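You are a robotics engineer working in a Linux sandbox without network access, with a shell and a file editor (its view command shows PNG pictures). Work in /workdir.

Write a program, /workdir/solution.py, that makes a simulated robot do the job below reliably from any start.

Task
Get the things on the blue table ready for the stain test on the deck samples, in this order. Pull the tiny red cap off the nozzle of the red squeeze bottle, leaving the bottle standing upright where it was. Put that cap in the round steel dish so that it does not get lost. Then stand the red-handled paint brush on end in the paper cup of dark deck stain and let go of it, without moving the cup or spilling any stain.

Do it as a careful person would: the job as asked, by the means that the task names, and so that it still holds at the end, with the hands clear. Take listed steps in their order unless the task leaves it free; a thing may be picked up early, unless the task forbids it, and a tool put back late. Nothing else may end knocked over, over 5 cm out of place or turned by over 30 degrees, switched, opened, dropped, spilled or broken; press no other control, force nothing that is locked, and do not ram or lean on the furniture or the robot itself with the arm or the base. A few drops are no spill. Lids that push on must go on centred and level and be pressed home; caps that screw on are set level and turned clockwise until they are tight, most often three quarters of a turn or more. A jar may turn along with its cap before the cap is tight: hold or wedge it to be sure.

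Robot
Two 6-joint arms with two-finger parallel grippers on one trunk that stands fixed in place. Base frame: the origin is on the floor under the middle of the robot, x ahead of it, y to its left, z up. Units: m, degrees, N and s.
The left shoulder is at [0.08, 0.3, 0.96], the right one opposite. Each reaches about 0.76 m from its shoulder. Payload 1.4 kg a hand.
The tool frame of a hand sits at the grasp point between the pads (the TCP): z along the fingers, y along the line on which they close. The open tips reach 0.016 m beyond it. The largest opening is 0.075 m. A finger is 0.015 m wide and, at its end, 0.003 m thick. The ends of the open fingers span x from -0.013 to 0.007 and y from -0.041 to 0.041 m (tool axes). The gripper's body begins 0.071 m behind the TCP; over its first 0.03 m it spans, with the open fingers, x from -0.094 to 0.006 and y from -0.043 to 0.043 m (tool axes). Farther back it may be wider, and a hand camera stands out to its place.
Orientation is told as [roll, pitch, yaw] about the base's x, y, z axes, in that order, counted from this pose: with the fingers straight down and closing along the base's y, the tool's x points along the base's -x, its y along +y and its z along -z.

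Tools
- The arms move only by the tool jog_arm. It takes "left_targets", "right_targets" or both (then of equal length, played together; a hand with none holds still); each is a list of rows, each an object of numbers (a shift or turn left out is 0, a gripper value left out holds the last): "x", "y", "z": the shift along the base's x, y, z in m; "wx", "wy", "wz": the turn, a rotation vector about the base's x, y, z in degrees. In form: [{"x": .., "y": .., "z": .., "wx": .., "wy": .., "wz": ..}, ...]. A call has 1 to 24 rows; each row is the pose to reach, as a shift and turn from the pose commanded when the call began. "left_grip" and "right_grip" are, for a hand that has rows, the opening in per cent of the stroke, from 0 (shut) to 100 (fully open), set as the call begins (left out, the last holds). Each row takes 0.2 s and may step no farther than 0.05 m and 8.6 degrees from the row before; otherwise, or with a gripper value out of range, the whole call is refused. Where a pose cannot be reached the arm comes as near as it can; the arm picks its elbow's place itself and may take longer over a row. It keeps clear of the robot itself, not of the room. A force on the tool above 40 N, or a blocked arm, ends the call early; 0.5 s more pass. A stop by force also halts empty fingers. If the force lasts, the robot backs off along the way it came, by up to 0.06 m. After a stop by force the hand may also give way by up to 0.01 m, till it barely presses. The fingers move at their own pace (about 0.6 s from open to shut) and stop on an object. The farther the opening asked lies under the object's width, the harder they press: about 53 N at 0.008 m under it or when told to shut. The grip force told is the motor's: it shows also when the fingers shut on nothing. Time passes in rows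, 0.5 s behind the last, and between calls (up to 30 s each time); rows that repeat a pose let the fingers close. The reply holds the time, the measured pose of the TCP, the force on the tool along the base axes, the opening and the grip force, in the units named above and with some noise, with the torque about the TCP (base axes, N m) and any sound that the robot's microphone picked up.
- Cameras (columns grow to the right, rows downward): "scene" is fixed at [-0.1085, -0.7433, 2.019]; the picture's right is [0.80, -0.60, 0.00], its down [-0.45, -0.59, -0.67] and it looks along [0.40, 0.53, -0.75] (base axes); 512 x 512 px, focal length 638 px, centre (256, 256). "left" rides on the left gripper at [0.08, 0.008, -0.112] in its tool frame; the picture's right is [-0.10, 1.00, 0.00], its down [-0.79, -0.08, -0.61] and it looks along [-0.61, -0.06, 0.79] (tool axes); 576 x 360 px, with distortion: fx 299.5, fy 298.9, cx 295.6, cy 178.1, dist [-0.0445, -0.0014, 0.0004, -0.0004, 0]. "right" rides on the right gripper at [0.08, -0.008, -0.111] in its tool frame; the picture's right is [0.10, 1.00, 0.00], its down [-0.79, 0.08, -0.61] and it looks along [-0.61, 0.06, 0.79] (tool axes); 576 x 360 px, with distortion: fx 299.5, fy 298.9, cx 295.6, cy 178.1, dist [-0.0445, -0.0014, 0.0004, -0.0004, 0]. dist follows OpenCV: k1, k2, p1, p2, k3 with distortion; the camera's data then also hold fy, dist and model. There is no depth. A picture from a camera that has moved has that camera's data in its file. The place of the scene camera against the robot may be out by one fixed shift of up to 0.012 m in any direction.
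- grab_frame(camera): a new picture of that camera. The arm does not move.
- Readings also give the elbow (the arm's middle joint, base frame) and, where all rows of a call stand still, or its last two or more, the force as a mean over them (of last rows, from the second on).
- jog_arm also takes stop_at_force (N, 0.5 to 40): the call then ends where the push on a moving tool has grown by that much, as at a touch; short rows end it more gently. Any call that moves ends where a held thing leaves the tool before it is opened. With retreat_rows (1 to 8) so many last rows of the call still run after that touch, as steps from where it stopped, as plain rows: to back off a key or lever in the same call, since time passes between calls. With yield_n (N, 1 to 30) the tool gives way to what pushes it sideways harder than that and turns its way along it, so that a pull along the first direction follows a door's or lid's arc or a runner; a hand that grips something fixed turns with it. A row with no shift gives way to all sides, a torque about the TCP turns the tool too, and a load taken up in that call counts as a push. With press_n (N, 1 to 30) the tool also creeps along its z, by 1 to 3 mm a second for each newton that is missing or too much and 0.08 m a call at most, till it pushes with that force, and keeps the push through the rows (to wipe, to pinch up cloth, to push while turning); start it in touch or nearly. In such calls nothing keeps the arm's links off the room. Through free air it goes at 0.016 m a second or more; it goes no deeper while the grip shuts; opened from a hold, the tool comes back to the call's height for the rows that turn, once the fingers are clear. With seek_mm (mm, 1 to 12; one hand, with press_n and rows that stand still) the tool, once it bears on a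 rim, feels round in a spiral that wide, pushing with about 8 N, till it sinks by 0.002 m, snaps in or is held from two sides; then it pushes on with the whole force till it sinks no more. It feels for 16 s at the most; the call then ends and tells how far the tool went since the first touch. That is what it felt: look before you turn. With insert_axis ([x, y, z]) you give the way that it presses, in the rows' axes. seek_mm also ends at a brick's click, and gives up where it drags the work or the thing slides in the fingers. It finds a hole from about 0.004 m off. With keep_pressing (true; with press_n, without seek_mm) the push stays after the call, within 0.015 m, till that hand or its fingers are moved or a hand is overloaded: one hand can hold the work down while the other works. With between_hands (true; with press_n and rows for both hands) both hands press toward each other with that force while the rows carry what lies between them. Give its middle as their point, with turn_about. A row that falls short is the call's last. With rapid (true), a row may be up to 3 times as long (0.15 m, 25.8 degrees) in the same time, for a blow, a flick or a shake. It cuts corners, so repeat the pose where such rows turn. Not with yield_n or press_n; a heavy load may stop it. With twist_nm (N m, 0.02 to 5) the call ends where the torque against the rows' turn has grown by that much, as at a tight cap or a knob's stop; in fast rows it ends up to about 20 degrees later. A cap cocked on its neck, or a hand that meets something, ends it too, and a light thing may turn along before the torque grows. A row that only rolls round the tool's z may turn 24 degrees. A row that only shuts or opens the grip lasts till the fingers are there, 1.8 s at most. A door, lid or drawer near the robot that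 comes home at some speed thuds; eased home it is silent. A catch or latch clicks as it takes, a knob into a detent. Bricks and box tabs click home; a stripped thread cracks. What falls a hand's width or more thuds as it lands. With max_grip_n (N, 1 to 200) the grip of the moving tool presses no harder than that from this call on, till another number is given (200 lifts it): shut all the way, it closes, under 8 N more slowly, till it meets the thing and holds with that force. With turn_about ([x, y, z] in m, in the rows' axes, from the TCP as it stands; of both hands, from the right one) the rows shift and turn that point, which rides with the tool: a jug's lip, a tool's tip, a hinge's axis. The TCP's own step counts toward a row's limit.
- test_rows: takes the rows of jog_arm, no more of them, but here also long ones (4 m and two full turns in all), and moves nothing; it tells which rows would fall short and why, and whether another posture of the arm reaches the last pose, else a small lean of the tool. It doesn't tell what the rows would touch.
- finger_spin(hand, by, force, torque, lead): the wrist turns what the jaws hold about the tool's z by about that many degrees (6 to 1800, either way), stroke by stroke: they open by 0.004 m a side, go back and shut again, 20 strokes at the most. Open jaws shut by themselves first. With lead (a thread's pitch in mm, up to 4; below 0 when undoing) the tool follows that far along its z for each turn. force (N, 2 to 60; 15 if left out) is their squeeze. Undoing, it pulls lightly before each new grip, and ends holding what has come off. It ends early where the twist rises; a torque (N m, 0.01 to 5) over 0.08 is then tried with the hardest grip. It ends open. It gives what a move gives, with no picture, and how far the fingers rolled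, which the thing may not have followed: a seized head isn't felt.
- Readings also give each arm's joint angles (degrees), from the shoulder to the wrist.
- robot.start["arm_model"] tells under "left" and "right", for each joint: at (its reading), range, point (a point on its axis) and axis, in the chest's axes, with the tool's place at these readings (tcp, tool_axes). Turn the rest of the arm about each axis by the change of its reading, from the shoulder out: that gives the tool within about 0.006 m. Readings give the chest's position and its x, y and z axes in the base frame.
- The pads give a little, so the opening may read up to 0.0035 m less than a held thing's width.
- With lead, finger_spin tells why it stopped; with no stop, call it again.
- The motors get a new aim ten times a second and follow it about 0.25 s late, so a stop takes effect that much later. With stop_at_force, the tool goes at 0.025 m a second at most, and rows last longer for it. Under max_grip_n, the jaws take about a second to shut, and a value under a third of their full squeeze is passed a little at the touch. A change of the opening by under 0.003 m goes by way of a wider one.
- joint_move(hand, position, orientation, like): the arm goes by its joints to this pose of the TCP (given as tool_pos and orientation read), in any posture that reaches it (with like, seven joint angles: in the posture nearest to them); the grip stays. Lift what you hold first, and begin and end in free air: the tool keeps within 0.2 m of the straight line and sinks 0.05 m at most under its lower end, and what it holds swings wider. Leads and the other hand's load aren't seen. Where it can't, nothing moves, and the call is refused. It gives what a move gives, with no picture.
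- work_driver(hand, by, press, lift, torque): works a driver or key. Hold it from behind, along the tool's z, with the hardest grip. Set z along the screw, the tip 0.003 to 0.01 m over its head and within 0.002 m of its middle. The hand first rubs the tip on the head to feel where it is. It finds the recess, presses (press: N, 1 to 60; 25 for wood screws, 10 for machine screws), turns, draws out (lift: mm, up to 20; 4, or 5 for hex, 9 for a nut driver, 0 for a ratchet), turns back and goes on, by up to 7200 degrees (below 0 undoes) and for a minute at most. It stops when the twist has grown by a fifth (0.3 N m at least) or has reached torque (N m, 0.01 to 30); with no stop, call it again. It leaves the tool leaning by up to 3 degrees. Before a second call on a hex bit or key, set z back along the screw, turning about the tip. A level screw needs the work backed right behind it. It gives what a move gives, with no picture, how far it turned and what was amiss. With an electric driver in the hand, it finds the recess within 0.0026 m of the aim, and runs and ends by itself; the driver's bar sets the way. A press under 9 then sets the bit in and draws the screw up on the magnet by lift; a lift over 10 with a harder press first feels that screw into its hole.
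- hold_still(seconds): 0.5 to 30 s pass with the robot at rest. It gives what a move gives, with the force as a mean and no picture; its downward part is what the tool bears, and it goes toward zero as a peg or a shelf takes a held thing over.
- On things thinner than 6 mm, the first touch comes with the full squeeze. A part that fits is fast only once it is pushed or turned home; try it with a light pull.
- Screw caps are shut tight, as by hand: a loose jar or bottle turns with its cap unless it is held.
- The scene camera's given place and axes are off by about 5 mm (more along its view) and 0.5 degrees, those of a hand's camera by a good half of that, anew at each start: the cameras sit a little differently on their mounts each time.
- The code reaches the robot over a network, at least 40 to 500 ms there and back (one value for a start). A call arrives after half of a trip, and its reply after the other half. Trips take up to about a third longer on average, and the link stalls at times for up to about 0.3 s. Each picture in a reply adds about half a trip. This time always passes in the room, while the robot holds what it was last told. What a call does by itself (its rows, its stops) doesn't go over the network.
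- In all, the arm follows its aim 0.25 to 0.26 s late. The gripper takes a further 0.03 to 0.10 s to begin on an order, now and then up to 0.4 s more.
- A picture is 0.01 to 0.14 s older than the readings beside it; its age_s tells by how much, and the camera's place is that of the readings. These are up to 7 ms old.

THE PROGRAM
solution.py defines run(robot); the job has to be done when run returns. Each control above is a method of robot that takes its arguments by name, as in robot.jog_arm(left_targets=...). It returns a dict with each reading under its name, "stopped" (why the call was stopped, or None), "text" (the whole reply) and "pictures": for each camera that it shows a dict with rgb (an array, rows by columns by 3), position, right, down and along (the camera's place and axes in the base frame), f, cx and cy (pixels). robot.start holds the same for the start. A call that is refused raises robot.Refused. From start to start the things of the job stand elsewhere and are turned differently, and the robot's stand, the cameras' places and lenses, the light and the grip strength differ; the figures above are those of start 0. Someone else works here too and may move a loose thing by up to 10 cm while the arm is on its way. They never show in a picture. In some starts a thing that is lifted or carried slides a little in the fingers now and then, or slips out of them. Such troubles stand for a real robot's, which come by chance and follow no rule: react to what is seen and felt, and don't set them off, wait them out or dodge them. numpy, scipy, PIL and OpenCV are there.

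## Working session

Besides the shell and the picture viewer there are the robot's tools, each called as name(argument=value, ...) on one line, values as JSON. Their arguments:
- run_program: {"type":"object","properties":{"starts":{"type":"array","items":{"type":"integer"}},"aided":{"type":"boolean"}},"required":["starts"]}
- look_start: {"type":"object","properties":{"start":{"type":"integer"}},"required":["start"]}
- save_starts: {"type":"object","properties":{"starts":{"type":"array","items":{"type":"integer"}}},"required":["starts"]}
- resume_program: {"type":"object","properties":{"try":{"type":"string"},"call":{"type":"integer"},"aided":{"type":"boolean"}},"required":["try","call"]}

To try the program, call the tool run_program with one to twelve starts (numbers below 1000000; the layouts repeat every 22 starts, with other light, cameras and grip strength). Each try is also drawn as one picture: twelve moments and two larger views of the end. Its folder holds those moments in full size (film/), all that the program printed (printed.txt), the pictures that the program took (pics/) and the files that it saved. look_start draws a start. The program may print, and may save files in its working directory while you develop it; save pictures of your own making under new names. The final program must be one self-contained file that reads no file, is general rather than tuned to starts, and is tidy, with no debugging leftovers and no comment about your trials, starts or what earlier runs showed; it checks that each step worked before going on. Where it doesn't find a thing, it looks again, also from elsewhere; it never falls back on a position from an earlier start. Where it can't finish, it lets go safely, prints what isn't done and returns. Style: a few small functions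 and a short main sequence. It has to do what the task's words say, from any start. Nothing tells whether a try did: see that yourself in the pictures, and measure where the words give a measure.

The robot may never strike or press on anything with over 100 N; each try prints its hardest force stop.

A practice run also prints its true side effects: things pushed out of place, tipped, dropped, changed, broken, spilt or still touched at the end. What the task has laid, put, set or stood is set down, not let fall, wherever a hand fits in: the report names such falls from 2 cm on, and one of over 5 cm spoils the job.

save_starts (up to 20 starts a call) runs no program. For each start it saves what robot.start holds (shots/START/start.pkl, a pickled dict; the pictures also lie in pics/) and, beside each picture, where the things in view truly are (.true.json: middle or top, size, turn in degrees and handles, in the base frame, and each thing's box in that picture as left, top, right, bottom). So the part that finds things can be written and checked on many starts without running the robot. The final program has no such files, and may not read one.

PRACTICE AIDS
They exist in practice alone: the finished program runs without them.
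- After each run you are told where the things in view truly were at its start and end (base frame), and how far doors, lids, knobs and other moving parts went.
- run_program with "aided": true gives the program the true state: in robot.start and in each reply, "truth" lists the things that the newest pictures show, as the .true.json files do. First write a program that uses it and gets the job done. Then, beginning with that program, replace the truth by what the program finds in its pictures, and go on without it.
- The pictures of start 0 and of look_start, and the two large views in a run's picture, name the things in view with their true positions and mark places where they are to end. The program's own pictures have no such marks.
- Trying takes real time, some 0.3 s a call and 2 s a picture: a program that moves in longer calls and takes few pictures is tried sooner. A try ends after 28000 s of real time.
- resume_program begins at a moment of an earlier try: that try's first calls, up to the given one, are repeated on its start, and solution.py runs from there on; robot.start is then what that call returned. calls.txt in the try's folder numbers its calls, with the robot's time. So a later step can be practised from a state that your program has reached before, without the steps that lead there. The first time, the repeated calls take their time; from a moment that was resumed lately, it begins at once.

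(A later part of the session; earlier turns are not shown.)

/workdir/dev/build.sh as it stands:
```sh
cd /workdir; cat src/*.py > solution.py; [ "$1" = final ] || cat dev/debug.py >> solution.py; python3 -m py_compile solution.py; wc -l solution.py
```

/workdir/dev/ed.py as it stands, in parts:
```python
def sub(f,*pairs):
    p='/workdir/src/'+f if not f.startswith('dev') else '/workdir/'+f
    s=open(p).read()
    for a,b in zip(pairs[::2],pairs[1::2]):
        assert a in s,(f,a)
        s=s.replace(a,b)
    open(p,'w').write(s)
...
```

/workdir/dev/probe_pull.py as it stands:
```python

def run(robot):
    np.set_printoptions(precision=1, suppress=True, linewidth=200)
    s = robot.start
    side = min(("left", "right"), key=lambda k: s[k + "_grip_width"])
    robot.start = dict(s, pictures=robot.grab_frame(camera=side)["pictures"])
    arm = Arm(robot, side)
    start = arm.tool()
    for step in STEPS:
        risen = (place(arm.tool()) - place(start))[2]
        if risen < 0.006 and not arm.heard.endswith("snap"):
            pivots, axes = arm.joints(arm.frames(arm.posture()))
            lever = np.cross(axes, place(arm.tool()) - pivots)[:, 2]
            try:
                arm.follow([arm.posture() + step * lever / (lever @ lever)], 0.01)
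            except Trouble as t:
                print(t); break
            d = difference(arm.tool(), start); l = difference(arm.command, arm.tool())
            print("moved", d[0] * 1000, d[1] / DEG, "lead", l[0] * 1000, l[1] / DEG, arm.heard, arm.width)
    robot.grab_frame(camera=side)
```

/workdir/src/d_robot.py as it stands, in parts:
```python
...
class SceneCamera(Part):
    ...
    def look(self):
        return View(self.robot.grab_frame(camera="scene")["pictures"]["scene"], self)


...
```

resume_program(try="066_start166", call=37)

```text
start 166: the program ran to its end; ended at 66 s after 9 calls; force stops 0; side effects: ketchup/cap is still touched; picture: runs/071_start166/film.png
truly, at the start (base frame, m): red squeeze bottle middle [0.654, 0.133, 1.006], turned -92.0 degrees; steel parts dish middle [0.455, 0.199, 0.921], turned -87.0 degrees; paint brush middle [0.43, -0.055, 0.908], turned 110.0 degrees; cup of deck stain middle [0.686, -0.322, 0.956], turned -122.0 degrees
truly, at the end (base frame, m): red squeeze bottle middle [0.654, 0.133, 1.007], turned -92.0 degrees; nozzle cap middle [0.654, 0.133, 1.119], turned -92.0 degrees; steel parts dish middle [0.455, 0.199, 0.921], turned -87.0 degrees; paint brush middle [0.43, -0.055, 0.908], turned 110.0 degrees; red can cap middle [0.858, 0.112, 1.082], turned -165.0 degrees; spray paint can middle [0.858, 0.112, 0.991], turned -165.0 degrees; drill clutch ring middle [0.967, 0.206, 1.108], turned to 210.0 degrees (shut 0.0, open 330.0); drill direction switch middle [0.972, 0.169, 1.073], slid to 0.0 (shut 0.0, open 0.006); drill chuck middle [0.959, 0.245, 1.108], turned to 0.0 degrees (shut 0.0, open 360.0); cordless drill middle [0.976, 0.162, 1.044], turned -78.0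 degrees; black battery pack middle [0.973, 0.179, 0.925], turned -78.0 degrees; plastic deck sample middle [0.927, -0.162, 0.988], turned -89.0 degrees
truly, parts that move: drill chuck turns from 0 (shut) to 360 (open) degrees: 0 at the start, 0 to 0 on the way, 0 at the end; drill clutch ring turns from 0 (shut) to 330 (open) degrees: 210 at the start, 210 to 210 on the way, 210 at the end; drill direction switch slides from 0 (shut) to 6 (open) mm: 0 at the start, 0 to 0 on the way, 0 at the end
moved [ 0.  -0.6  0.6] [ 0.1  0.5 -0. ] lead [-1.8  1.1 19.4] [-0.8 -2.7  0. ] snap 0.0068
moved [-0.1  0.1  1.2] [ 0.   0.5 -0. ] lead [-2.   0.5 22.8] [-0.8 -3.2  0. ] snap 0.0068
moved [-0.2 -0.4  1.5] [-0.   0.6 -0. ] lead [-2.3  1.1 26.5] [-0.9 -3.7  0. ] snap 0.0068
moved [-0.3 -0.4  1.7] [-0.   0.7 -0. ] lead [-2.5  1.2 30.3] [-1.  -4.2  0. ] snap 0.0068
moved [-0.2  0.4  1.8] [-0.1  0.7 -0. ] lead [-2.9  0.5 34.2] [-1.1 -4.7  0. ] snap 0.0068
moved [-0.2  0.6  2. ] [ 0.   0.9 -0. ] lead [-3.2  0.4 38. ] [-1.4 -5.3  0. ] snap 0.0068
moved [-0.3 -0.   1.8] [-0.  1. -0.] lead [-3.4  1.1 42.2] [-1.4 -5.9  0. ] snap 0.0068
```

resume_program(try="066_start158", call=39)

```text
start 158: the program ran to its end; ended at 77 s after 9 calls; force stops 0; side effects: ketchup/cap is still touched; picture: runs/072_start158/film.png
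truly, at the start (base frame, m): red squeeze bottle middle [0.723, 0.073, 1.006], turned 103.0 degrees; nozzle cap middle [0.723, 0.073, 1.119], turned 103.0 degrees; steel parts dish middle [0.381, 0.248, 0.921], turned -48.0 degrees; paint brush middle [0.4, -0.124, 0.908], turned -97.0 degrees; stain cup top [0.669, -0.198, 0.905], turned -17.0 degrees
truly, at the end (base frame, m): red squeeze bottle middle [0.723, 0.073, 1.007], turned 103.0 degrees; nozzle cap middle [0.722, 0.073, 1.119], turned 103.0 degrees; steel parts dish middle [0.381, 0.248, 0.921], turned -48.0 degrees; paint brush middle [0.4, -0.124, 0.908], turned -97.0 degrees; red can cap middle [0.808, 0.162, 1.082], turned -165.0 degrees; spray paint can middle [0.808, 0.162, 0.991], turned -165.0 degrees; cordless drill middle [0.926, 0.212, 1.044], turned -78.0 degrees; drill clutch ring middle [0.917, 0.256, 1.108], turned to 210.0 degrees (shut 0.0, open 330.0); plastic deck sample middle [0.877, -0.112, 0.988], turned -89.0 degrees; black battery pack middle [0.923, 0.229, 0.925], turned -78.0 degrees; cup of deck stain middle [0.669, -0.198, 0.956], turned -17.0 degrees; treated pine sample middle [0.877, -0.258, 0.988], turned -90.0 degrees; pine plank middle [0.882, -0.267, 0.957], turned -90.0 degrees
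truly, parts that move: drill clutch ring turns from 0 (shut) to 330 (open) degrees: 210 at the start, 210 to 210 on the way, 210 at the end
moved [-0.2  0.3  1.1] [-0.2 -0.1  0.1] lead [-2.2  0.6 18.9] [-0.5 -1.9 -0.1] pop 0.0069
moved [-0.6  0.1  1.3] [-0.2 -0.   0.1] lead [-2.3  0.9 22.7] [-0.6 -2.4 -0.1] popsnap 0.0069
moved [-0.5  0.1  1.2] [-0.2 -0.   0.1] lead [-2.8  1.1 26.8] [-0.8 -2.8 -0.1] popsnap 0.0069
moved [-0.7  0.4  1.6] [-0.2 -0.   0.1] lead [-3.1  0.9 30.4] [-0.9 -3.2 -0.1] popsnap 0.0069
moved [-0.6  0.8  1.7] [-0.1  0.   0. ] lead [-3.6  0.7 34.3] [-1.2 -3.6  0. ] popsnap 0.0069
moved [-0.6  0.9  1.5] [-0.1  0.1  0.2] lead [-4.1  0.7 38.5] [-1.3 -4.1 -0.2] popsnap 0.0069
moved [-0.8  0.9  1.9] [-0.1  0.1  0. ] lead [-4.3  0.9 42.1] [-1.4 -4.5  0. ] popsnap 0.0069
```

```bash
cd /workdir && sh dev/build.sh final; (echo; echo "STEPS=[0.03]+[0.004]*6"; cat dev/probe_pull.py) >> solution.py
```

```text
1236 solution.py
```

resume_program(try="066_start166", call=37)

```text
start 166: the program ran to its end; ended at 62 s after 3 calls; force stops 0; side effects: ketchup/cap is still touched; picture: runs/073_start166/film.png
truly, at the start (base frame, m): red squeeze bottle middle [0.654, 0.133, 1.006], turned -92.0 degrees; steel parts dish middle [0.455, 0.199, 0.921], turned -87.0 degrees; paint brush middle [0.43, -0.055, 0.908], turned 110.0 degrees; cup of deck stain middle [0.686, -0.322, 0.956], turned -122.0 degrees
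truly, at the end (base frame, m): red squeeze bottle middle [0.654, 0.133, 1.007], turned -92.0 degrees; nozzle cap middle [0.654, 0.133, 1.119], turned -93.0 degrees; steel parts dish middle [0.455, 0.199, 0.921], turned -87.0 degrees; paint brush middle [0.43, -0.055, 0.908], turned 110.0 degrees; red can cap middle [0.858, 0.112, 1.082], turned -165.0 degrees; spray paint can middle [0.858, 0.112, 0.991], turned -165.0 degrees; drill clutch ring middle [0.967, 0.206, 1.108], turned to 210.0 degrees (shut 0.0, open 330.0); drill direction switch middle [0.972, 0.169, 1.073], slid to 0.0 (shut 0.0, open 0.006); drill chuck middle [0.959, 0.245, 1.108], turned to 0.0 degrees (shut 0.0, open 360.0); cordless drill middle [0.976, 0.162, 1.044], turned -78.0 degrees; black battery pack middle [0.973, 0.179, 0.925], turned -78.0 degrees; plastic deck sample middle [0.927, -0.162, 0.988], turned -89.0 degrees
truly, parts that move: drill clutch ring turns from 0 (shut) to 330 (open) degrees: 210 at the start, 210 to 210 on the way, 210 at the end; drill direction switch slides from 0 (shut) to 6 (open) mm: 0 at the start, 0 to 0 on the way, 0 at the end; drill chuck turns from 0 (shut) to 360 (open) degrees: 0 at the start, 0 to 0 on the way, 0 at the end
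moved [0.1 0.1 1.1] [-0.1  0.4  0.1] lead [-3.1  0.8 28.9] [-0.9 -3.8 -0.1] snap 0.0068
```

resume_program(try="066_start158", call=39)

```text
start 158: the program ran to its end; ended at 71 s after 3 calls; force stops 0; side effects: ketchup/cap is still touched; picture: runs/074_start158/film.png
truly, at the start (base frame, m): red squeeze bottle middle [0.723, 0.073, 1.006], turned 103.0 degrees; nozzle cap middle [0.723, 0.073, 1.119], turned 103.0 degrees; steel parts dish middle [0.381, 0.248, 0.921], turned -48.0 degrees; paint brush middle [0.4, -0.124, 0.908], turned -97.0 degrees; stain cup top [0.669, -0.198, 0.905], turned -17.0 degrees
truly, at the end (base frame, m): red squeeze bottle middle [0.723, 0.073, 1.006], turned 103.0 degrees; nozzle cap middle [0.723, 0.073, 1.125], turned 103.0 degrees; steel parts dish middle [0.381, 0.248, 0.921], turned -48.0 degrees; paint brush middle [0.4, -0.124, 0.908], turned -97.0 degrees; red can cap middle [0.808, 0.162, 1.082], turned -165.0 degrees; spray paint can middle [0.808, 0.162, 0.991], turned -165.0 degrees; cordless drill middle [0.926, 0.212, 1.044], turned -78.0 degrees; drill clutch ring middle [0.917, 0.256, 1.108], turned to 210.0 degrees (shut 0.0, open 330.0); plastic deck sample middle [0.877, -0.112, 0.988], turned -89.0 degrees; black battery pack middle [0.923, 0.229, 0.925], turned -78.0 degrees; cup of deck stain middle [0.669, -0.198, 0.956], turned -17.0 degrees; treated pine sample middle [0.877, -0.258, 0.988], turned -90.0 degrees; pine plank middle [0.882, -0.267, 0.957], turned -90.0 degrees
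truly, parts that move: drill clutch ring turns from 0 (shut) to 330 (open) degrees: 210 at the start, 210 to 210 on the way, 210 at the end
moved [-0.5  0.2  7.2] [-0.4 -1.   0.2] lead [-3.4  1.2 22.8] [-0.6 -2.  -0.2] pop 0.0069
```

resume_program(try="055_start156", call=36)

```text
start 156: the program ran to its end; ended at 63 s after 3 calls; force stops 0; side effects: ketchup/cap is still touched; picture: runs/075_start156/film.png
truly, at the start (base frame, m): red squeeze bottle middle [0.788, 0.303, 1.006], turned 23.0 degrees; nozzle cap middle [0.788, 0.303, 1.119], turned 23.0 degrees; steel parts dish middle [0.451, 0.174, 0.921], turned -96.0 degrees; paint brush middle [0.448, -0.069, 0.908], turned -129.0 degrees; stain cup top [0.647, -0.199, 0.905], turned -50.0 degrees; cup of deck stain middle [0.647, -0.199, 0.956], turned -50.0 degrees
truly, at the end (base frame, m): red squeeze bottle middle [0.788, 0.303, 1.006], turned 23.0 degrees; nozzle cap middle [0.788, 0.303, 1.125], turned 23.0 degrees; steel parts dish middle [0.451, 0.174, 0.921], turned -96.0 degrees; paint brush middle [0.448, -0.069, 0.908], turned -129.0 degrees; stain cup top [0.647, -0.199, 0.905], turned -50.0 degrees; red can cap middle [0.858, 0.212, 1.082], turned -165.0 degrees; drill chuck middle [0.959, 0.345, 1.108], turned to 0.0 degrees (shut 0.0, open 360.0); spray paint can middle [0.858, 0.212, 0.991], turned -165.0 degrees
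truly, parts that move: drill chuck turns from 0 (shut) to 360 (open) degrees: 0 at the start, 0 to 0 on the way, 0 at the end
moved [-0.3  0.1  6.7] [-0.  -1.1  0. ] lead [-4.3 -0.1 23.2] [ 0. -2. -0.] pop 0.0071
```

```bash
cd /workdir && sed -n 76,118p runs/066_start161/calls.txt | sed 's/jog_arm/J/;s/grab_frame/g/;s/ s / /' | tr '\n' ';'; python3 - <<'E'
import cv2,numpy as np,glob,json
t=[]
for s,c in ((161,(.565,-.3,1.0)),(159,(.526,-.417,1.0))):
  for cam in ('left','right'):
    f=sorted(glob.glob(f'runs/066_start{s}/pics/*_{cam}.png'))[-6:]
    for k in f:
        p=json.load(open(k[:-3]+'json')); v=np.array(c)-p['position']; z=v@np.array(p['along']); u=np.array([v@np.array(p['right']),v@np.array(p['down'])])/z*p['f']+[p['cx'],p['cy']]
        if cam=='left': im=cv2.resize(cv2.getRectSubPix(cv2.imread(k),(170,200),(float(u[0]),float(u[1])-15)),None,fx=1.5,fy=1.5,interpolation=cv2.INTER_CUBIC)
        else: im=cv2.imread(k)[0:300,168:423].copy()
        cv2.putText(im,f'{s} '+k.split('/')[-1][:-4],(3,290),0,.6,(0,255,255),2); t.append(im)
cv2.imwrite('dev/s.jpg',np.vstack([np.hstack(t[i:i+6]) for i in range(0,len(t),6)]))
E
```

```text
76 104.3 J;77 106.0 J;78 108.0 J;79 108.2 g;80 113.8 J;81 117.9 J;82 119.9 J;83 125.5 J;84 127.3 J;85 127.4 g;86 127.7 g;87 128.0 g;88 129.8 J;89 130.6 J;90 131.4 J;91 131.6 g;92 131.8 g;93 132.1 g;94 134.3 J;95 135.2 J;96 135.3 g;97 135.5 g;98 135.8 g;99 138.0 J;100 139.0 J;101 139.1 g;102 139.4 g;103 139.6 g;104 142.2 J;105 142.3 g;106 142.5 g;107 142.8 g;108 144.2 J;109 145.0 J;110 145.8 J;111 147.7 J;112 150.4 J;113 152.2 J;114 155.5 J;115 155.6 g;116 155.8 g;117 161.8 J;118 163.4 J;
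```

View /workdir/dev/s.jpg

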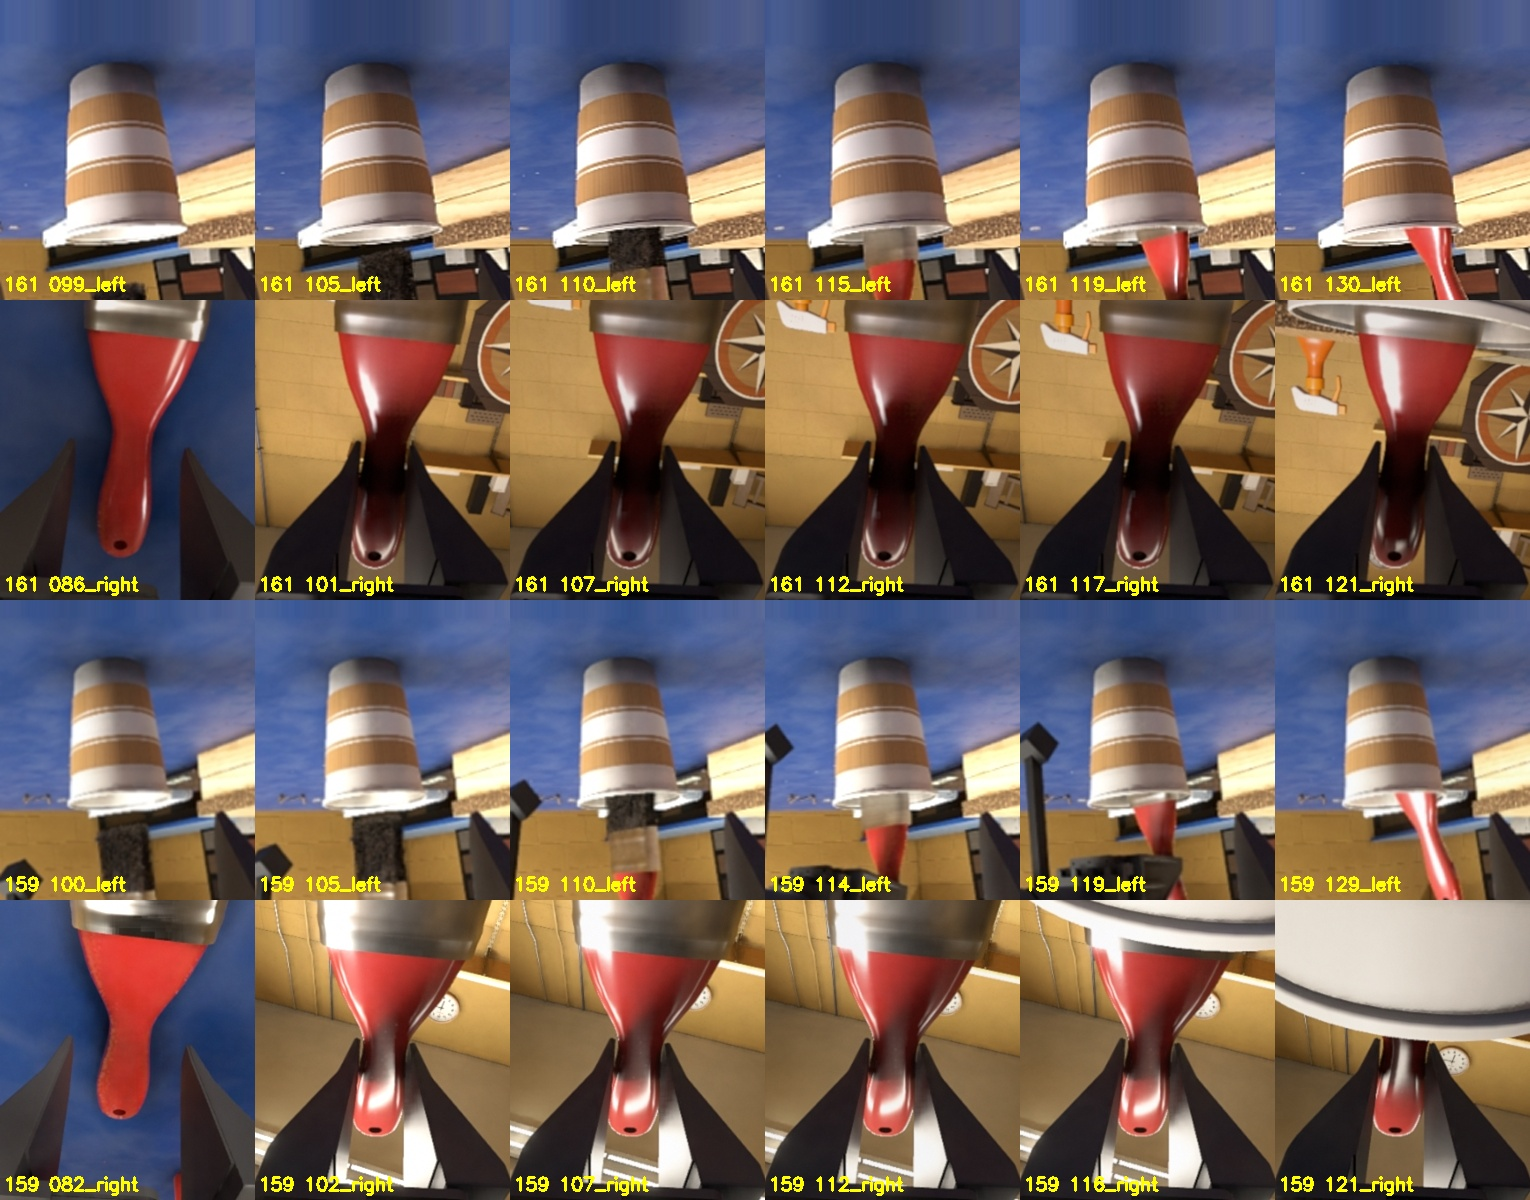

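```bash
cd /workdir && python3 - <<'E'
import sys; sys.path.insert(0,'dev')
from ed import *
sub('g_steps.py','tries=6','tries=10')
E
sh dev/build.sh final; diff /tmp/solution_066.py solution.py; cp solution.py /tmp/solution_076.py; md5sum solution.py; tail -12 solution.py
```

```text
1236 solution.py
1232c1232
<     while steps and achieve(bench, *steps[0], tries=6):
---
>     while steps and achieve(bench, *steps[0], tries=10):
0281046d1b0b0df7794301bc5ca58f31  solution.py
    return False


def run(robot):
    bench = Bench(robot)
    steps = [(Bench.survey, "look over the table"), (pull_cap, "pull the cap off the bottle"),
             (put_cap_in_dish, "put the cap in the dish"), (stand_brush, "stand the brush in the cup")]
    while steps and achieve(bench, *steps[0], tries=10):
        steps.pop(0)
    achieve(bench, stand_clear, "clear the hands", tries=2)
    achieve(bench, put_loads_aside, "lay down what is held", tries=2)
    print("Not done: " + ", ".join(name for _, name in steps) + "." if steps else "All done.")
```

run_program(starts=[170,171,172,173,174,175,176,177,178,179,180,181])

```text
start 170: the program ran to its end; ended at 178 s after 129 calls; force stops 0; side effects: none; picture: runs/076_start170/film.png
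truly, at the start (base frame, m): red squeeze bottle middle [0.571, -0.044, 1.006], turned 48.0 degrees; nozzle cap middle [0.571, -0.044, 1.119], turned 48.0 degrees; steel parts dish middle [0.372, 0.109, 0.921], turned -35.0 degrees; paint brush middle [0.362, -0.164, 0.908], turned -86.0 degrees; cup of deck stain middle [0.492, -0.307, 0.956], turned -48.0 degrees
truly, at the end (base frame, m): red squeeze bottle middle [0.571, -0.044, 1.006], turned 48.0 degrees; nozzle cap middle [0.375, 0.107, 0.92], turned 67.0 degrees; steel parts dish middle [0.372, 0.109, 0.921], turned -35.0 degrees; paint brush middle [0.526, -0.308, 1.01], turned 176.0 degrees; stain cup top [0.497, -0.306, 0.905], turned -54.0 degrees; cup of deck stain middle [0.497, -0.306, 0.956], turned -54.0 degrees
truly, parts that move: drill direction switch slides from 0 (shut) to 6 (open) mm: 0 at the start, 0 to 0 on the way, 0 at the end; drill clutch ring turns from 0 (shut) to 330 (open) degrees: 210 at the start, 210 to 210 on the way, 210 at the end; drill chuck turns from 0 (shut) to 360 (open) degrees: 0 at the start, 0 to 0 on the way, 0 at the end; drill trigger slides from 0 (shut) to 8 (open) mm: -0 at the start, -0 to -0 on the way, -0 at the end
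Could not yet stand the brush in the cup: the brush has been moved.
All done.

start 171: the program ran to its end; ended at 158 s after 112 calls; force stops 0; side effects: none; picture: runs/076_start171/film.png
truly, at the start (base frame, m): red squeeze bottle middle [0.659, 0.153, 1.006], turned 84.0 degrees; nozzle cap middle [0.659, 0.153, 1.119], turned 84.0 degrees; steel parts dish middle [0.484, 0.243, 0.921], turned 171.0 degrees; paint brush middle [0.363, -0.18, 0.908], turned 73.0 degrees; cup of deck stain middle [0.598, -0.227, 0.956], turned -161.0 degrees
truly, at the end (base frame, m): red squeeze bottle middle [0.659, 0.153, 1.006], turned 84.0 degrees; nozzle cap middle [0.509, 0.24, 0.918], turned 82.0 degrees; steel parts dish middle [0.484, 0.243, 0.921], turned 171.0 degrees; paint brush middle [0.628, -0.224, 1.009], turned -174.0 degrees; stain cup top [0.598, -0.227, 0.905], turned -161.0 degrees
truly, parts that move: drill chuck turns from 0 (shut) to 360 (open) degrees: 0 at the start, 0 to 0 on the way, 0 at the end; drill clutch ring turns from 0 (shut) to 330 (open) degrees: 210 at the start, 210 to 210 on the way, 210 at the end; drill direction switch slides from 0 (shut) to 6 (open) mm: 0 at the start, 0 to 0 on the way, 0 at the end; drill trigger slides from 0 (shut) to 8 (open) mm: -0 at the start, -0 to -0 on the way, -0 at the end; stain remover spray trigger turns from 0 (shut) to 20 (open) degrees: -0 at the start, -0 to -0 on the way, -0 at the end
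All done.

start 172: the program ran to its end; ended at 194 s after 111 calls; force stops 0; side effects: none; picture: runs/076_start172/film.png
truly, at the start (base frame, m): red squeeze bottle middle [0.659, 0.111, 1.006], turned -74.0 degrees; nozzle cap middle [0.659, 0.111, 1.119], turned -74.0 degrees; steel parts dish middle [0.364, 0.124, 0.921], turned 97.0 degrees; paint brush middle [0.426, -0.161, 0.908], turned -163.0 degrees; stain cup top [0.641, -0.239, 0.905], turned 68.0 degrees
truly, at the end (base frame, m): red squeeze bottle middle [0.659, 0.111, 1.006], turned -74.0 degrees; steel parts dish middle [0.364, 0.124, 0.921], turned 97.0 degrees; paint brush middle [0.671, -0.236, 1.009], turned -175.0 degrees; stain cup top [0.641, -0.239, 0.905], turned 68.0 degrees
truly, parts that move: drill chuck turns from 0 (shut) to 360 (open) degrees: 0 at the start, 0 to 0 on the way, 0 at the end; drill clutch ring turns from 0 (shut) to 330 (open) degrees: 210 at the start, 210 to 210 on the way, 210 at the end; drill trigger slides from 0 (shut) to 8 (open) mm: -0 at the start, -0 to -0 on the way, -0 at the end; drill direction switch slides from 0 (shut) to 6 (open) mm: 0 at the start, 0 to 0 on the way, 0 at the end; stain remover spray trigger turns from 0 (shut) to 20 (open) degrees: -0 at the start, -0 to -0 on the way, -0 at the end
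All done.

start 173: the program ran to its end; ended at 222 s after 146 calls; force stops 0; side effects: none; picture: runs/076_start173/film.png
truly, at the start (base frame, m): red squeeze bottle middle [0.636, 0.189, 1.006], turned 141.0 degrees; nozzle cap middle [0.636, 0.189, 1.119], turned 141.0 degrees; steel parts dish middle [0.444, 0.233, 0.921], turned -34.0 degrees; paint brush middle [0.492, 0.008, 0.908], turned 164.0 degrees; stain cup top [0.66, -0.172, 0.905], turned -3.0 degrees
truly, at the end (base frame, m): red squeeze bottle middle [0.636, 0.188, 1.006], turned 141.0 degrees; nozzle cap middle [0.462, 0.23, 0.918], turned 68.0 degrees; steel parts dish middle [0.444, 0.233, 0.921], turned -34.0 degrees; paint brush middle [0.689, -0.167, 1.009], turned -170.0 degrees; stain cup top [0.66, -0.172, 0.905], turned -3.0 degrees
truly, parts that move: drill chuck turns from 0 (shut) to 360 (open) degrees: 0 at the start, 0 to 0 on the way, 0 at the end; drill clutch ring turns from 0 (shut) to 330 (open) degrees: 210 at the start, 210 to 210 on the way, 210 at the end; drill direction switch slides from 0 (shut) to 6 (open) mm: 0 at the start, 0 to 0 on the way, 0 at the end; drill trigger slides from 0 (shut) to 8 (open) mm: -0 at the start, -0 to -0 on the way, -0 at the end; stain remover spray trigger turns from 0 (shut) to 20 (open) degrees: -0 at the start, -0 to -0 on the way, -0 at the end
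All done.

start 174: the program ran to its end; ended at 234 s after 146 calls; force stops 0; side effects: none; picture: runs/076_start174/film.png
truly, at the start (base frame, m): red squeeze bottle middle [0.672, 0.127, 1.006], turned -27.0 degrees; steel parts dish middle [0.521, 0.153, 0.921], turned -101.0 degrees; paint brush middle [0.468, -0.027, 0.908], turned 176.0 degrees; cup of deck stain middle [0.542, -0.187, 0.956], turned 88.0 degrees
truly, at the end (base frame, m): red squeeze bottle middle [0.672, 0.127, 1.006], turned -27.0 degrees; steel parts dish middle [0.521, 0.153, 0.921], turned -101.0 degrees; paint brush middle [0.57, -0.18, 1.01], turned -167.0 degrees; stain cup top [0.542, -0.187, 0.905], turned 88.0 degrees
truly, parts that move: drill clutch ring turns from 0 (shut) to 330 (open) degrees: 210 at the start, 210 to 210 on the way, 210 at the end; drill direction switch slides from 0 (shut) to 6 (open) mm: 0 at the start, 0 to 0 on the way, 0 at the end; drill trigger slides from 0 (shut) to 8 (open) mm: -0 at the start, -0 to -0 on the way, -0 at the end; drill chuck turns from 0 (shut) to 360 (open) degrees: 0 at the start, 0 to 0 on the way, 0 at the end
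All done.

start 175: the program ran to its end; ended at 157 s after 117 calls; force stops 0; side effects: none; picture: runs/076_start175/film.png
truly, at the start (base frame, m): red squeeze bottle middle [0.698, 0.02, 1.006], turned 78.0 degrees; nozzle cap middle [0.698, 0.02, 1.119], turned 78.0 degrees; steel parts dish middle [0.531, 0.13, 0.921], turned 150.0 degrees; paint brush middle [0.353, -0.2, 0.908], turned -82.0 degrees; stain cup top [0.522, -0.065, 0.905], turned 91.0 degrees; cup of deck stain middle [0.522, -0.065, 0.956], turned 91.0 degrees
truly, at the end (base frame, m): red squeeze bottle middle [0.698, 0.02, 0.995]; steel parts dish middle [0.531, 0.13, 0.921], turned 150.0 degrees; paint brush middle [0.549, -0.051, 1.009], turned -153.0 degrees; stain cup top [0.522, -0.065, 0.905], turned 91.0 degrees
truly, parts that move: drill direction switch slides from 0 (shut) to 6 (open) mm: 0 at the start, 0 to 0 on the way, 0 at the end; drill clutch ring turns from 0 (shut) to 330 (open) degrees: 210 at the start, 210 to 210 on the way, 210 at the end; drill trigger slides from 0 (shut) to 8 (open) mm: -0 at the start, -0 to -0 on the way, -0 at the end; drill chuck turns from 0 (shut) to 360 (open) degrees: 0 at the start, 0 to 0 on the way, 0 at the end
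All done.

start 176: the program ran to its end; ended at 289 s after 178 calls; force stops 0; side effects: none; picture: runs/076_start176/film.png
truly, at the start (base frame, m): red squeeze bottle middle [0.727, 0.015, 1.006], turned -180.0 degrees; nozzle cap middle [0.727, 0.015, 1.119], turned -180.0 degrees; steel parts dish middle [0.454, 0.183, 0.921], turned 121.0 degrees; paint brush middle [0.442, -0.085, 0.908], turned -28.0 degrees; stain cup top [0.634, -0.24, 0.905], turned 45.0 degrees
truly, at the end (base frame, m): red squeeze bottle middle [0.727, 0.015, 1.006], turned 180.0 degrees; nozzle cap middle [0.449, 0.188, 0.918], turned -81.0 degrees; steel parts dish middle [0.454, 0.183, 0.921], turned 121.0 degrees; paint brush middle [0.664, -0.237, 1.009], turned -174.0 degrees; stain cup top [0.634, -0.24, 0.905], turned 45.0 degrees
truly, parts that move: drill direction switch slides from 0 (shut) to 6 (open) mm: 0 at the start, 0 to 0 on the way, 0 at the end; drill clutch ring turns from 0 (shut) to 330 (open) degrees: 210 at the start, 210 to 210 on the way, 210 at the end; drill trigger slides from 0 (shut) to 8 (open) mm: -0 at the start, -0 to -0 on the way, -0 at the end; drill chuck turns from 0 (shut) to 360 (open) degrees: 0 at the start, 0 to 0 on the way, 0 at the end; stain remover spray trigger turns from 0 (shut) to 20 (open) degrees: -0 at the start, -0 to -0 on the way, -0 at the end
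Could not yet pull the cap off the bottle: the cap did not come off.
Could not yet stand the brush in the cup: the brush slipped out of the fingers.
All done.

start 177: the program ran to its end; ended at 160 s after 119 calls; force stops 0; side effects: none; picture: runs/076_start177/film.png
truly, at the start (base frame, m): red squeeze bottle middle [0.579, 0.17, 1.006], turned -95.0 degrees; nozzle cap middle [0.579, 0.17, 1.119], turned -95.0 degrees; steel parts dish middle [0.37, 0.238, 0.921], turned -93.0 degrees; paint brush middle [0.447, 0.004, 0.908], turned -38.0 degrees; cup of deck stain middle [0.518, -0.217, 0.956], turned -170.0 degrees
truly, at the end (base frame, m): red squeeze bottle middle [0.579, 0.17, 1.006], turned -95.0 degrees; steel parts dish middle [0.37, 0.238, 0.921], turned -93.0 degrees; paint brush middle [0.566, -0.198, 1.009], turned -168.0 degrees; stain cup top [0.536, -0.204, 0.905], turned 177.0 degrees
truly, parts that move: drill chuck turns from 0 (shut) to 360 (open) degrees: 0 at the start, 0 to 0 on the way, 0 at the end; drill clutch ring turns from 0 (shut) to 330 (open) degrees: 210 at the start, 210 to 210 on the way, 210 at the end; drill direction switch slides from 0 (shut) to 6 (open) mm: 0 at the start, 0 to 0 on the way, 0 at the end; drill trigger slides from 0 (shut) to 8 (open) mm: -0 at the start, -0 to -0 on the way, -0 at the end
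Could not yet stand the brush in the cup: the brush has been moved.
All done.

start 178: the program ran to its end; ended at 205 s after 115 calls; force stops 0; side effects: none; picture: runs/076_start178/film.png
truly, at the start (base frame, m): red squeeze bottle middle [0.788, 0.303, 1.006], turned 23.0 degrees; steel parts dish middle [0.451, 0.174, 0.921], turned -96.0 degrees; paint brush middle [0.448, -0.069, 0.908], turned -129.0 degrees; cup of deck stain middle [0.647, -0.199, 0.956], turned -50.0 degrees
truly, at the end (base frame, m): red squeeze bottle middle [0.788, 0.303, 1.006], turned 23.0 degrees; steel parts dish middle [0.451, 0.174, 0.921], turned -96.0 degrees; paint brush middle [0.676, -0.191, 1.009], turned -165.0 degrees; stain cup top [0.647, -0.199, 0.905], turned -50.0 degrees
truly, parts that move: drill chuck turns from 0 (shut) to 360 (open) degrees: 0 at the start, 0 to 0 on the way, 0 at the end; drill clutch ring turns from 0 (shut) to 330 (open) degrees: 210 at the start, 210 to 210 on the way, 210 at the end; drill direction switch slides from 0 (shut) to 6 (open) mm: 0 at the start, 0 to 0 on the way, 0 at the end; stain remover spray trigger turns from 0 (shut) to 20 (open) degrees: -0 at the start, -0 to -0 on the way, -0 at the end
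All done.

start 179: the program ran to its end; ended at 171 s after 120 calls; force stops 0; side effects: none; picture: runs/076_start179/film.png
truly, at the start (base frame, m): red squeeze bottle middle [0.665, 0.147, 1.006], turned -76.0 degrees; nozzle cap middle [0.665, 0.147, 1.119], turned -76.0 degrees; steel parts dish middle [0.512, 0.15, 0.921], turned -69.0 degrees; paint brush middle [0.403, -0.072, 0.908], turned -114.0 degrees; stain cup top [0.552, -0.142, 0.905], turned 77.0 degrees
truly, at the end (base frame, m): red squeeze bottle middle [0.664, 0.147, 1.006], turned -76.0 degrees; nozzle cap middle [0.526, 0.145, 0.918], turned -106.0 degrees; steel parts dish middle [0.512, 0.15, 0.921], turned -69.0 degrees; paint brush middle [0.58, -0.132, 1.01], turned -160.0 degrees; stain cup top [0.552, -0.142, 0.905], turned 76.0 degrees
truly, parts that move: drill clutch ring turns from 0 (shut) to 330 (open) degrees: 210 at the start, 210 to 210 on the way, 210 at the end; drill chuck turns from 0 (shut) to 360 (open) degrees: 0 at the start, 0 to 0 on the way, 0 at the end; drill direction switch slides from 0 (shut) to 6 (open) mm: 0 at the start, 0 to 0 on the way, 0 at the end; drill trigger slides from 0 (shut) to 8 (open) mm: -0 at the start, -0 to -0 on the way, -0 at the end
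All done.

start 180: the program ran to its end; ended at 157 s after 114 calls; force stops 0; side effects: none; picture: runs/076_start180/film.png
truly, at the start (base frame, m): red squeeze bottle middle [0.723, 0.073, 1.006], turned 103.0 degrees; steel parts dish middle [0.381, 0.248, 0.921], turned -48.0 degrees; paint brush middle [0.4, -0.124, 0.908], turned -97.0 degrees; stain cup top [0.669, -0.198, 0.905], turned -17.0 degrees
truly, at the end (base frame, m): red squeeze bottle middle [0.723, 0.073, 1.006], turned 103.0 degrees; steel parts dish middle [0.381, 0.248, 0.921], turned -48.0 degrees; paint brush middle [0.697, -0.193, 1.01], turned -170.0 degrees; stain cup top [0.669, -0.198, 0.905], turned -17.0 degrees
truly, parts that move: drill direction switch slides from 0 (shut) to 6 (open) mm: 0 at the start, 0 to 0 on the way, 0 at the end; drill clutch ring turns from 0 (shut) to 330 (open) degrees: 210 at the start, 210 to 210 on the way, 210 at the end; drill chuck turns from 0 (shut) to 360 (open) degrees: 0 at the start, 0 to 0 on the way, 0 at the end; drill trigger slides from 0 (shut) to 8 (open) mm: -0 at the start, -0 to -0 on the way, -0 at the end; stain remover spray trigger turns from 0 (shut) to 20 (open) degrees: -0 at the start, -0 to -0 on the way, -0 at the end
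All done.

start 181: the program ran to its end; ended at 158 s after 113 calls; force stops 0; side effects: none; picture: runs/076_start181/film.png
truly, at the start (base frame, m): red squeeze bottle middle [0.604, -0.018, 1.006], turned -77.0 degrees; nozzle cap middle [0.604, -0.018, 1.119], turned -77.0 degrees; steel parts dish middle [0.44, 0.014, 0.921], turned -155.0 degrees; paint brush middle [0.495, -0.246, 0.908], turned -138.0 degrees; stain cup top [0.526, -0.417, 0.905], turned -127.0 degrees; cup of deck stain middle [0.526, -0.417, 0.956], turned -127.0 degrees
truly, at the end (base frame, m): red squeeze bottle middle [0.604, -0.018, 1.006], turned -77.0 degrees; steel parts dish middle [0.44, 0.014, 0.921], turned -155.0 degrees; paint brush middle [0.556, -0.423, 1.009], turned 169.0 degrees; stain cup top [0.526, -0.417, 0.905], turned -127.0 degrees; cup of deck stain middle [0.526, -0.417, 0.956], turned -127.0 degrees
truly, parts that move: drill clutch ring turns from 0 (shut) to 330 (open) degrees: 210 at the start, 210 to 210 on the way, 210 at the end; drill direction switch slides from 0 (shut) to 6 (open) mm: 0 at the start, 0 to 0 on the way, 0 at the end; drill chuck turns from 0 (shut) to 360 (open) degrees: 0 at the start, 0 to 0 on the way, 0 at the end; drill trigger slides from 0 (shut) to 8 (open) mm: -0 at the start, -0 to -0 on the way, -0 at the end
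All done.
```

```bash
cd /workdir && md5sum solution.py /tmp/solution_076.py && ls runs | tail -30 && ls runs/076_start177 && cat runs/076_start177/printed.txt && wc -l src/*.py
```

```text
0281046d1b0b0df7794301bc5ca58f31  solution.py
0281046d1b0b0df7794301bc5ca58f31  /tmp/solution_076.py
066_start160
066_start161
066_start162
066_start164
066_start165
066_start166
066_start167
066_start168
066_start169
067_start168
068_start168
069_start168
070_start168
071_start166
072_start158
073_start166
074_start158
075_start156
076_start170
076_start171
076_start172
076_start173
076_start174
076_start175
076_start176
076_start177
076_start178
076_start179
076_start180
076_start181
calls.txt
film
film.png
pics
printed.txt
solution.py
Could not yet stand the brush in the cup: the brush has been moved.
All done.
   70 src/a_geom.py
   65 src/b_shapes.py
  242 src/c_vision.py
  236 src/d_robot.py
  178 src/e_bench.py
  149 src/f_plans.py
  296 src/g_steps.py
 1236 total
```

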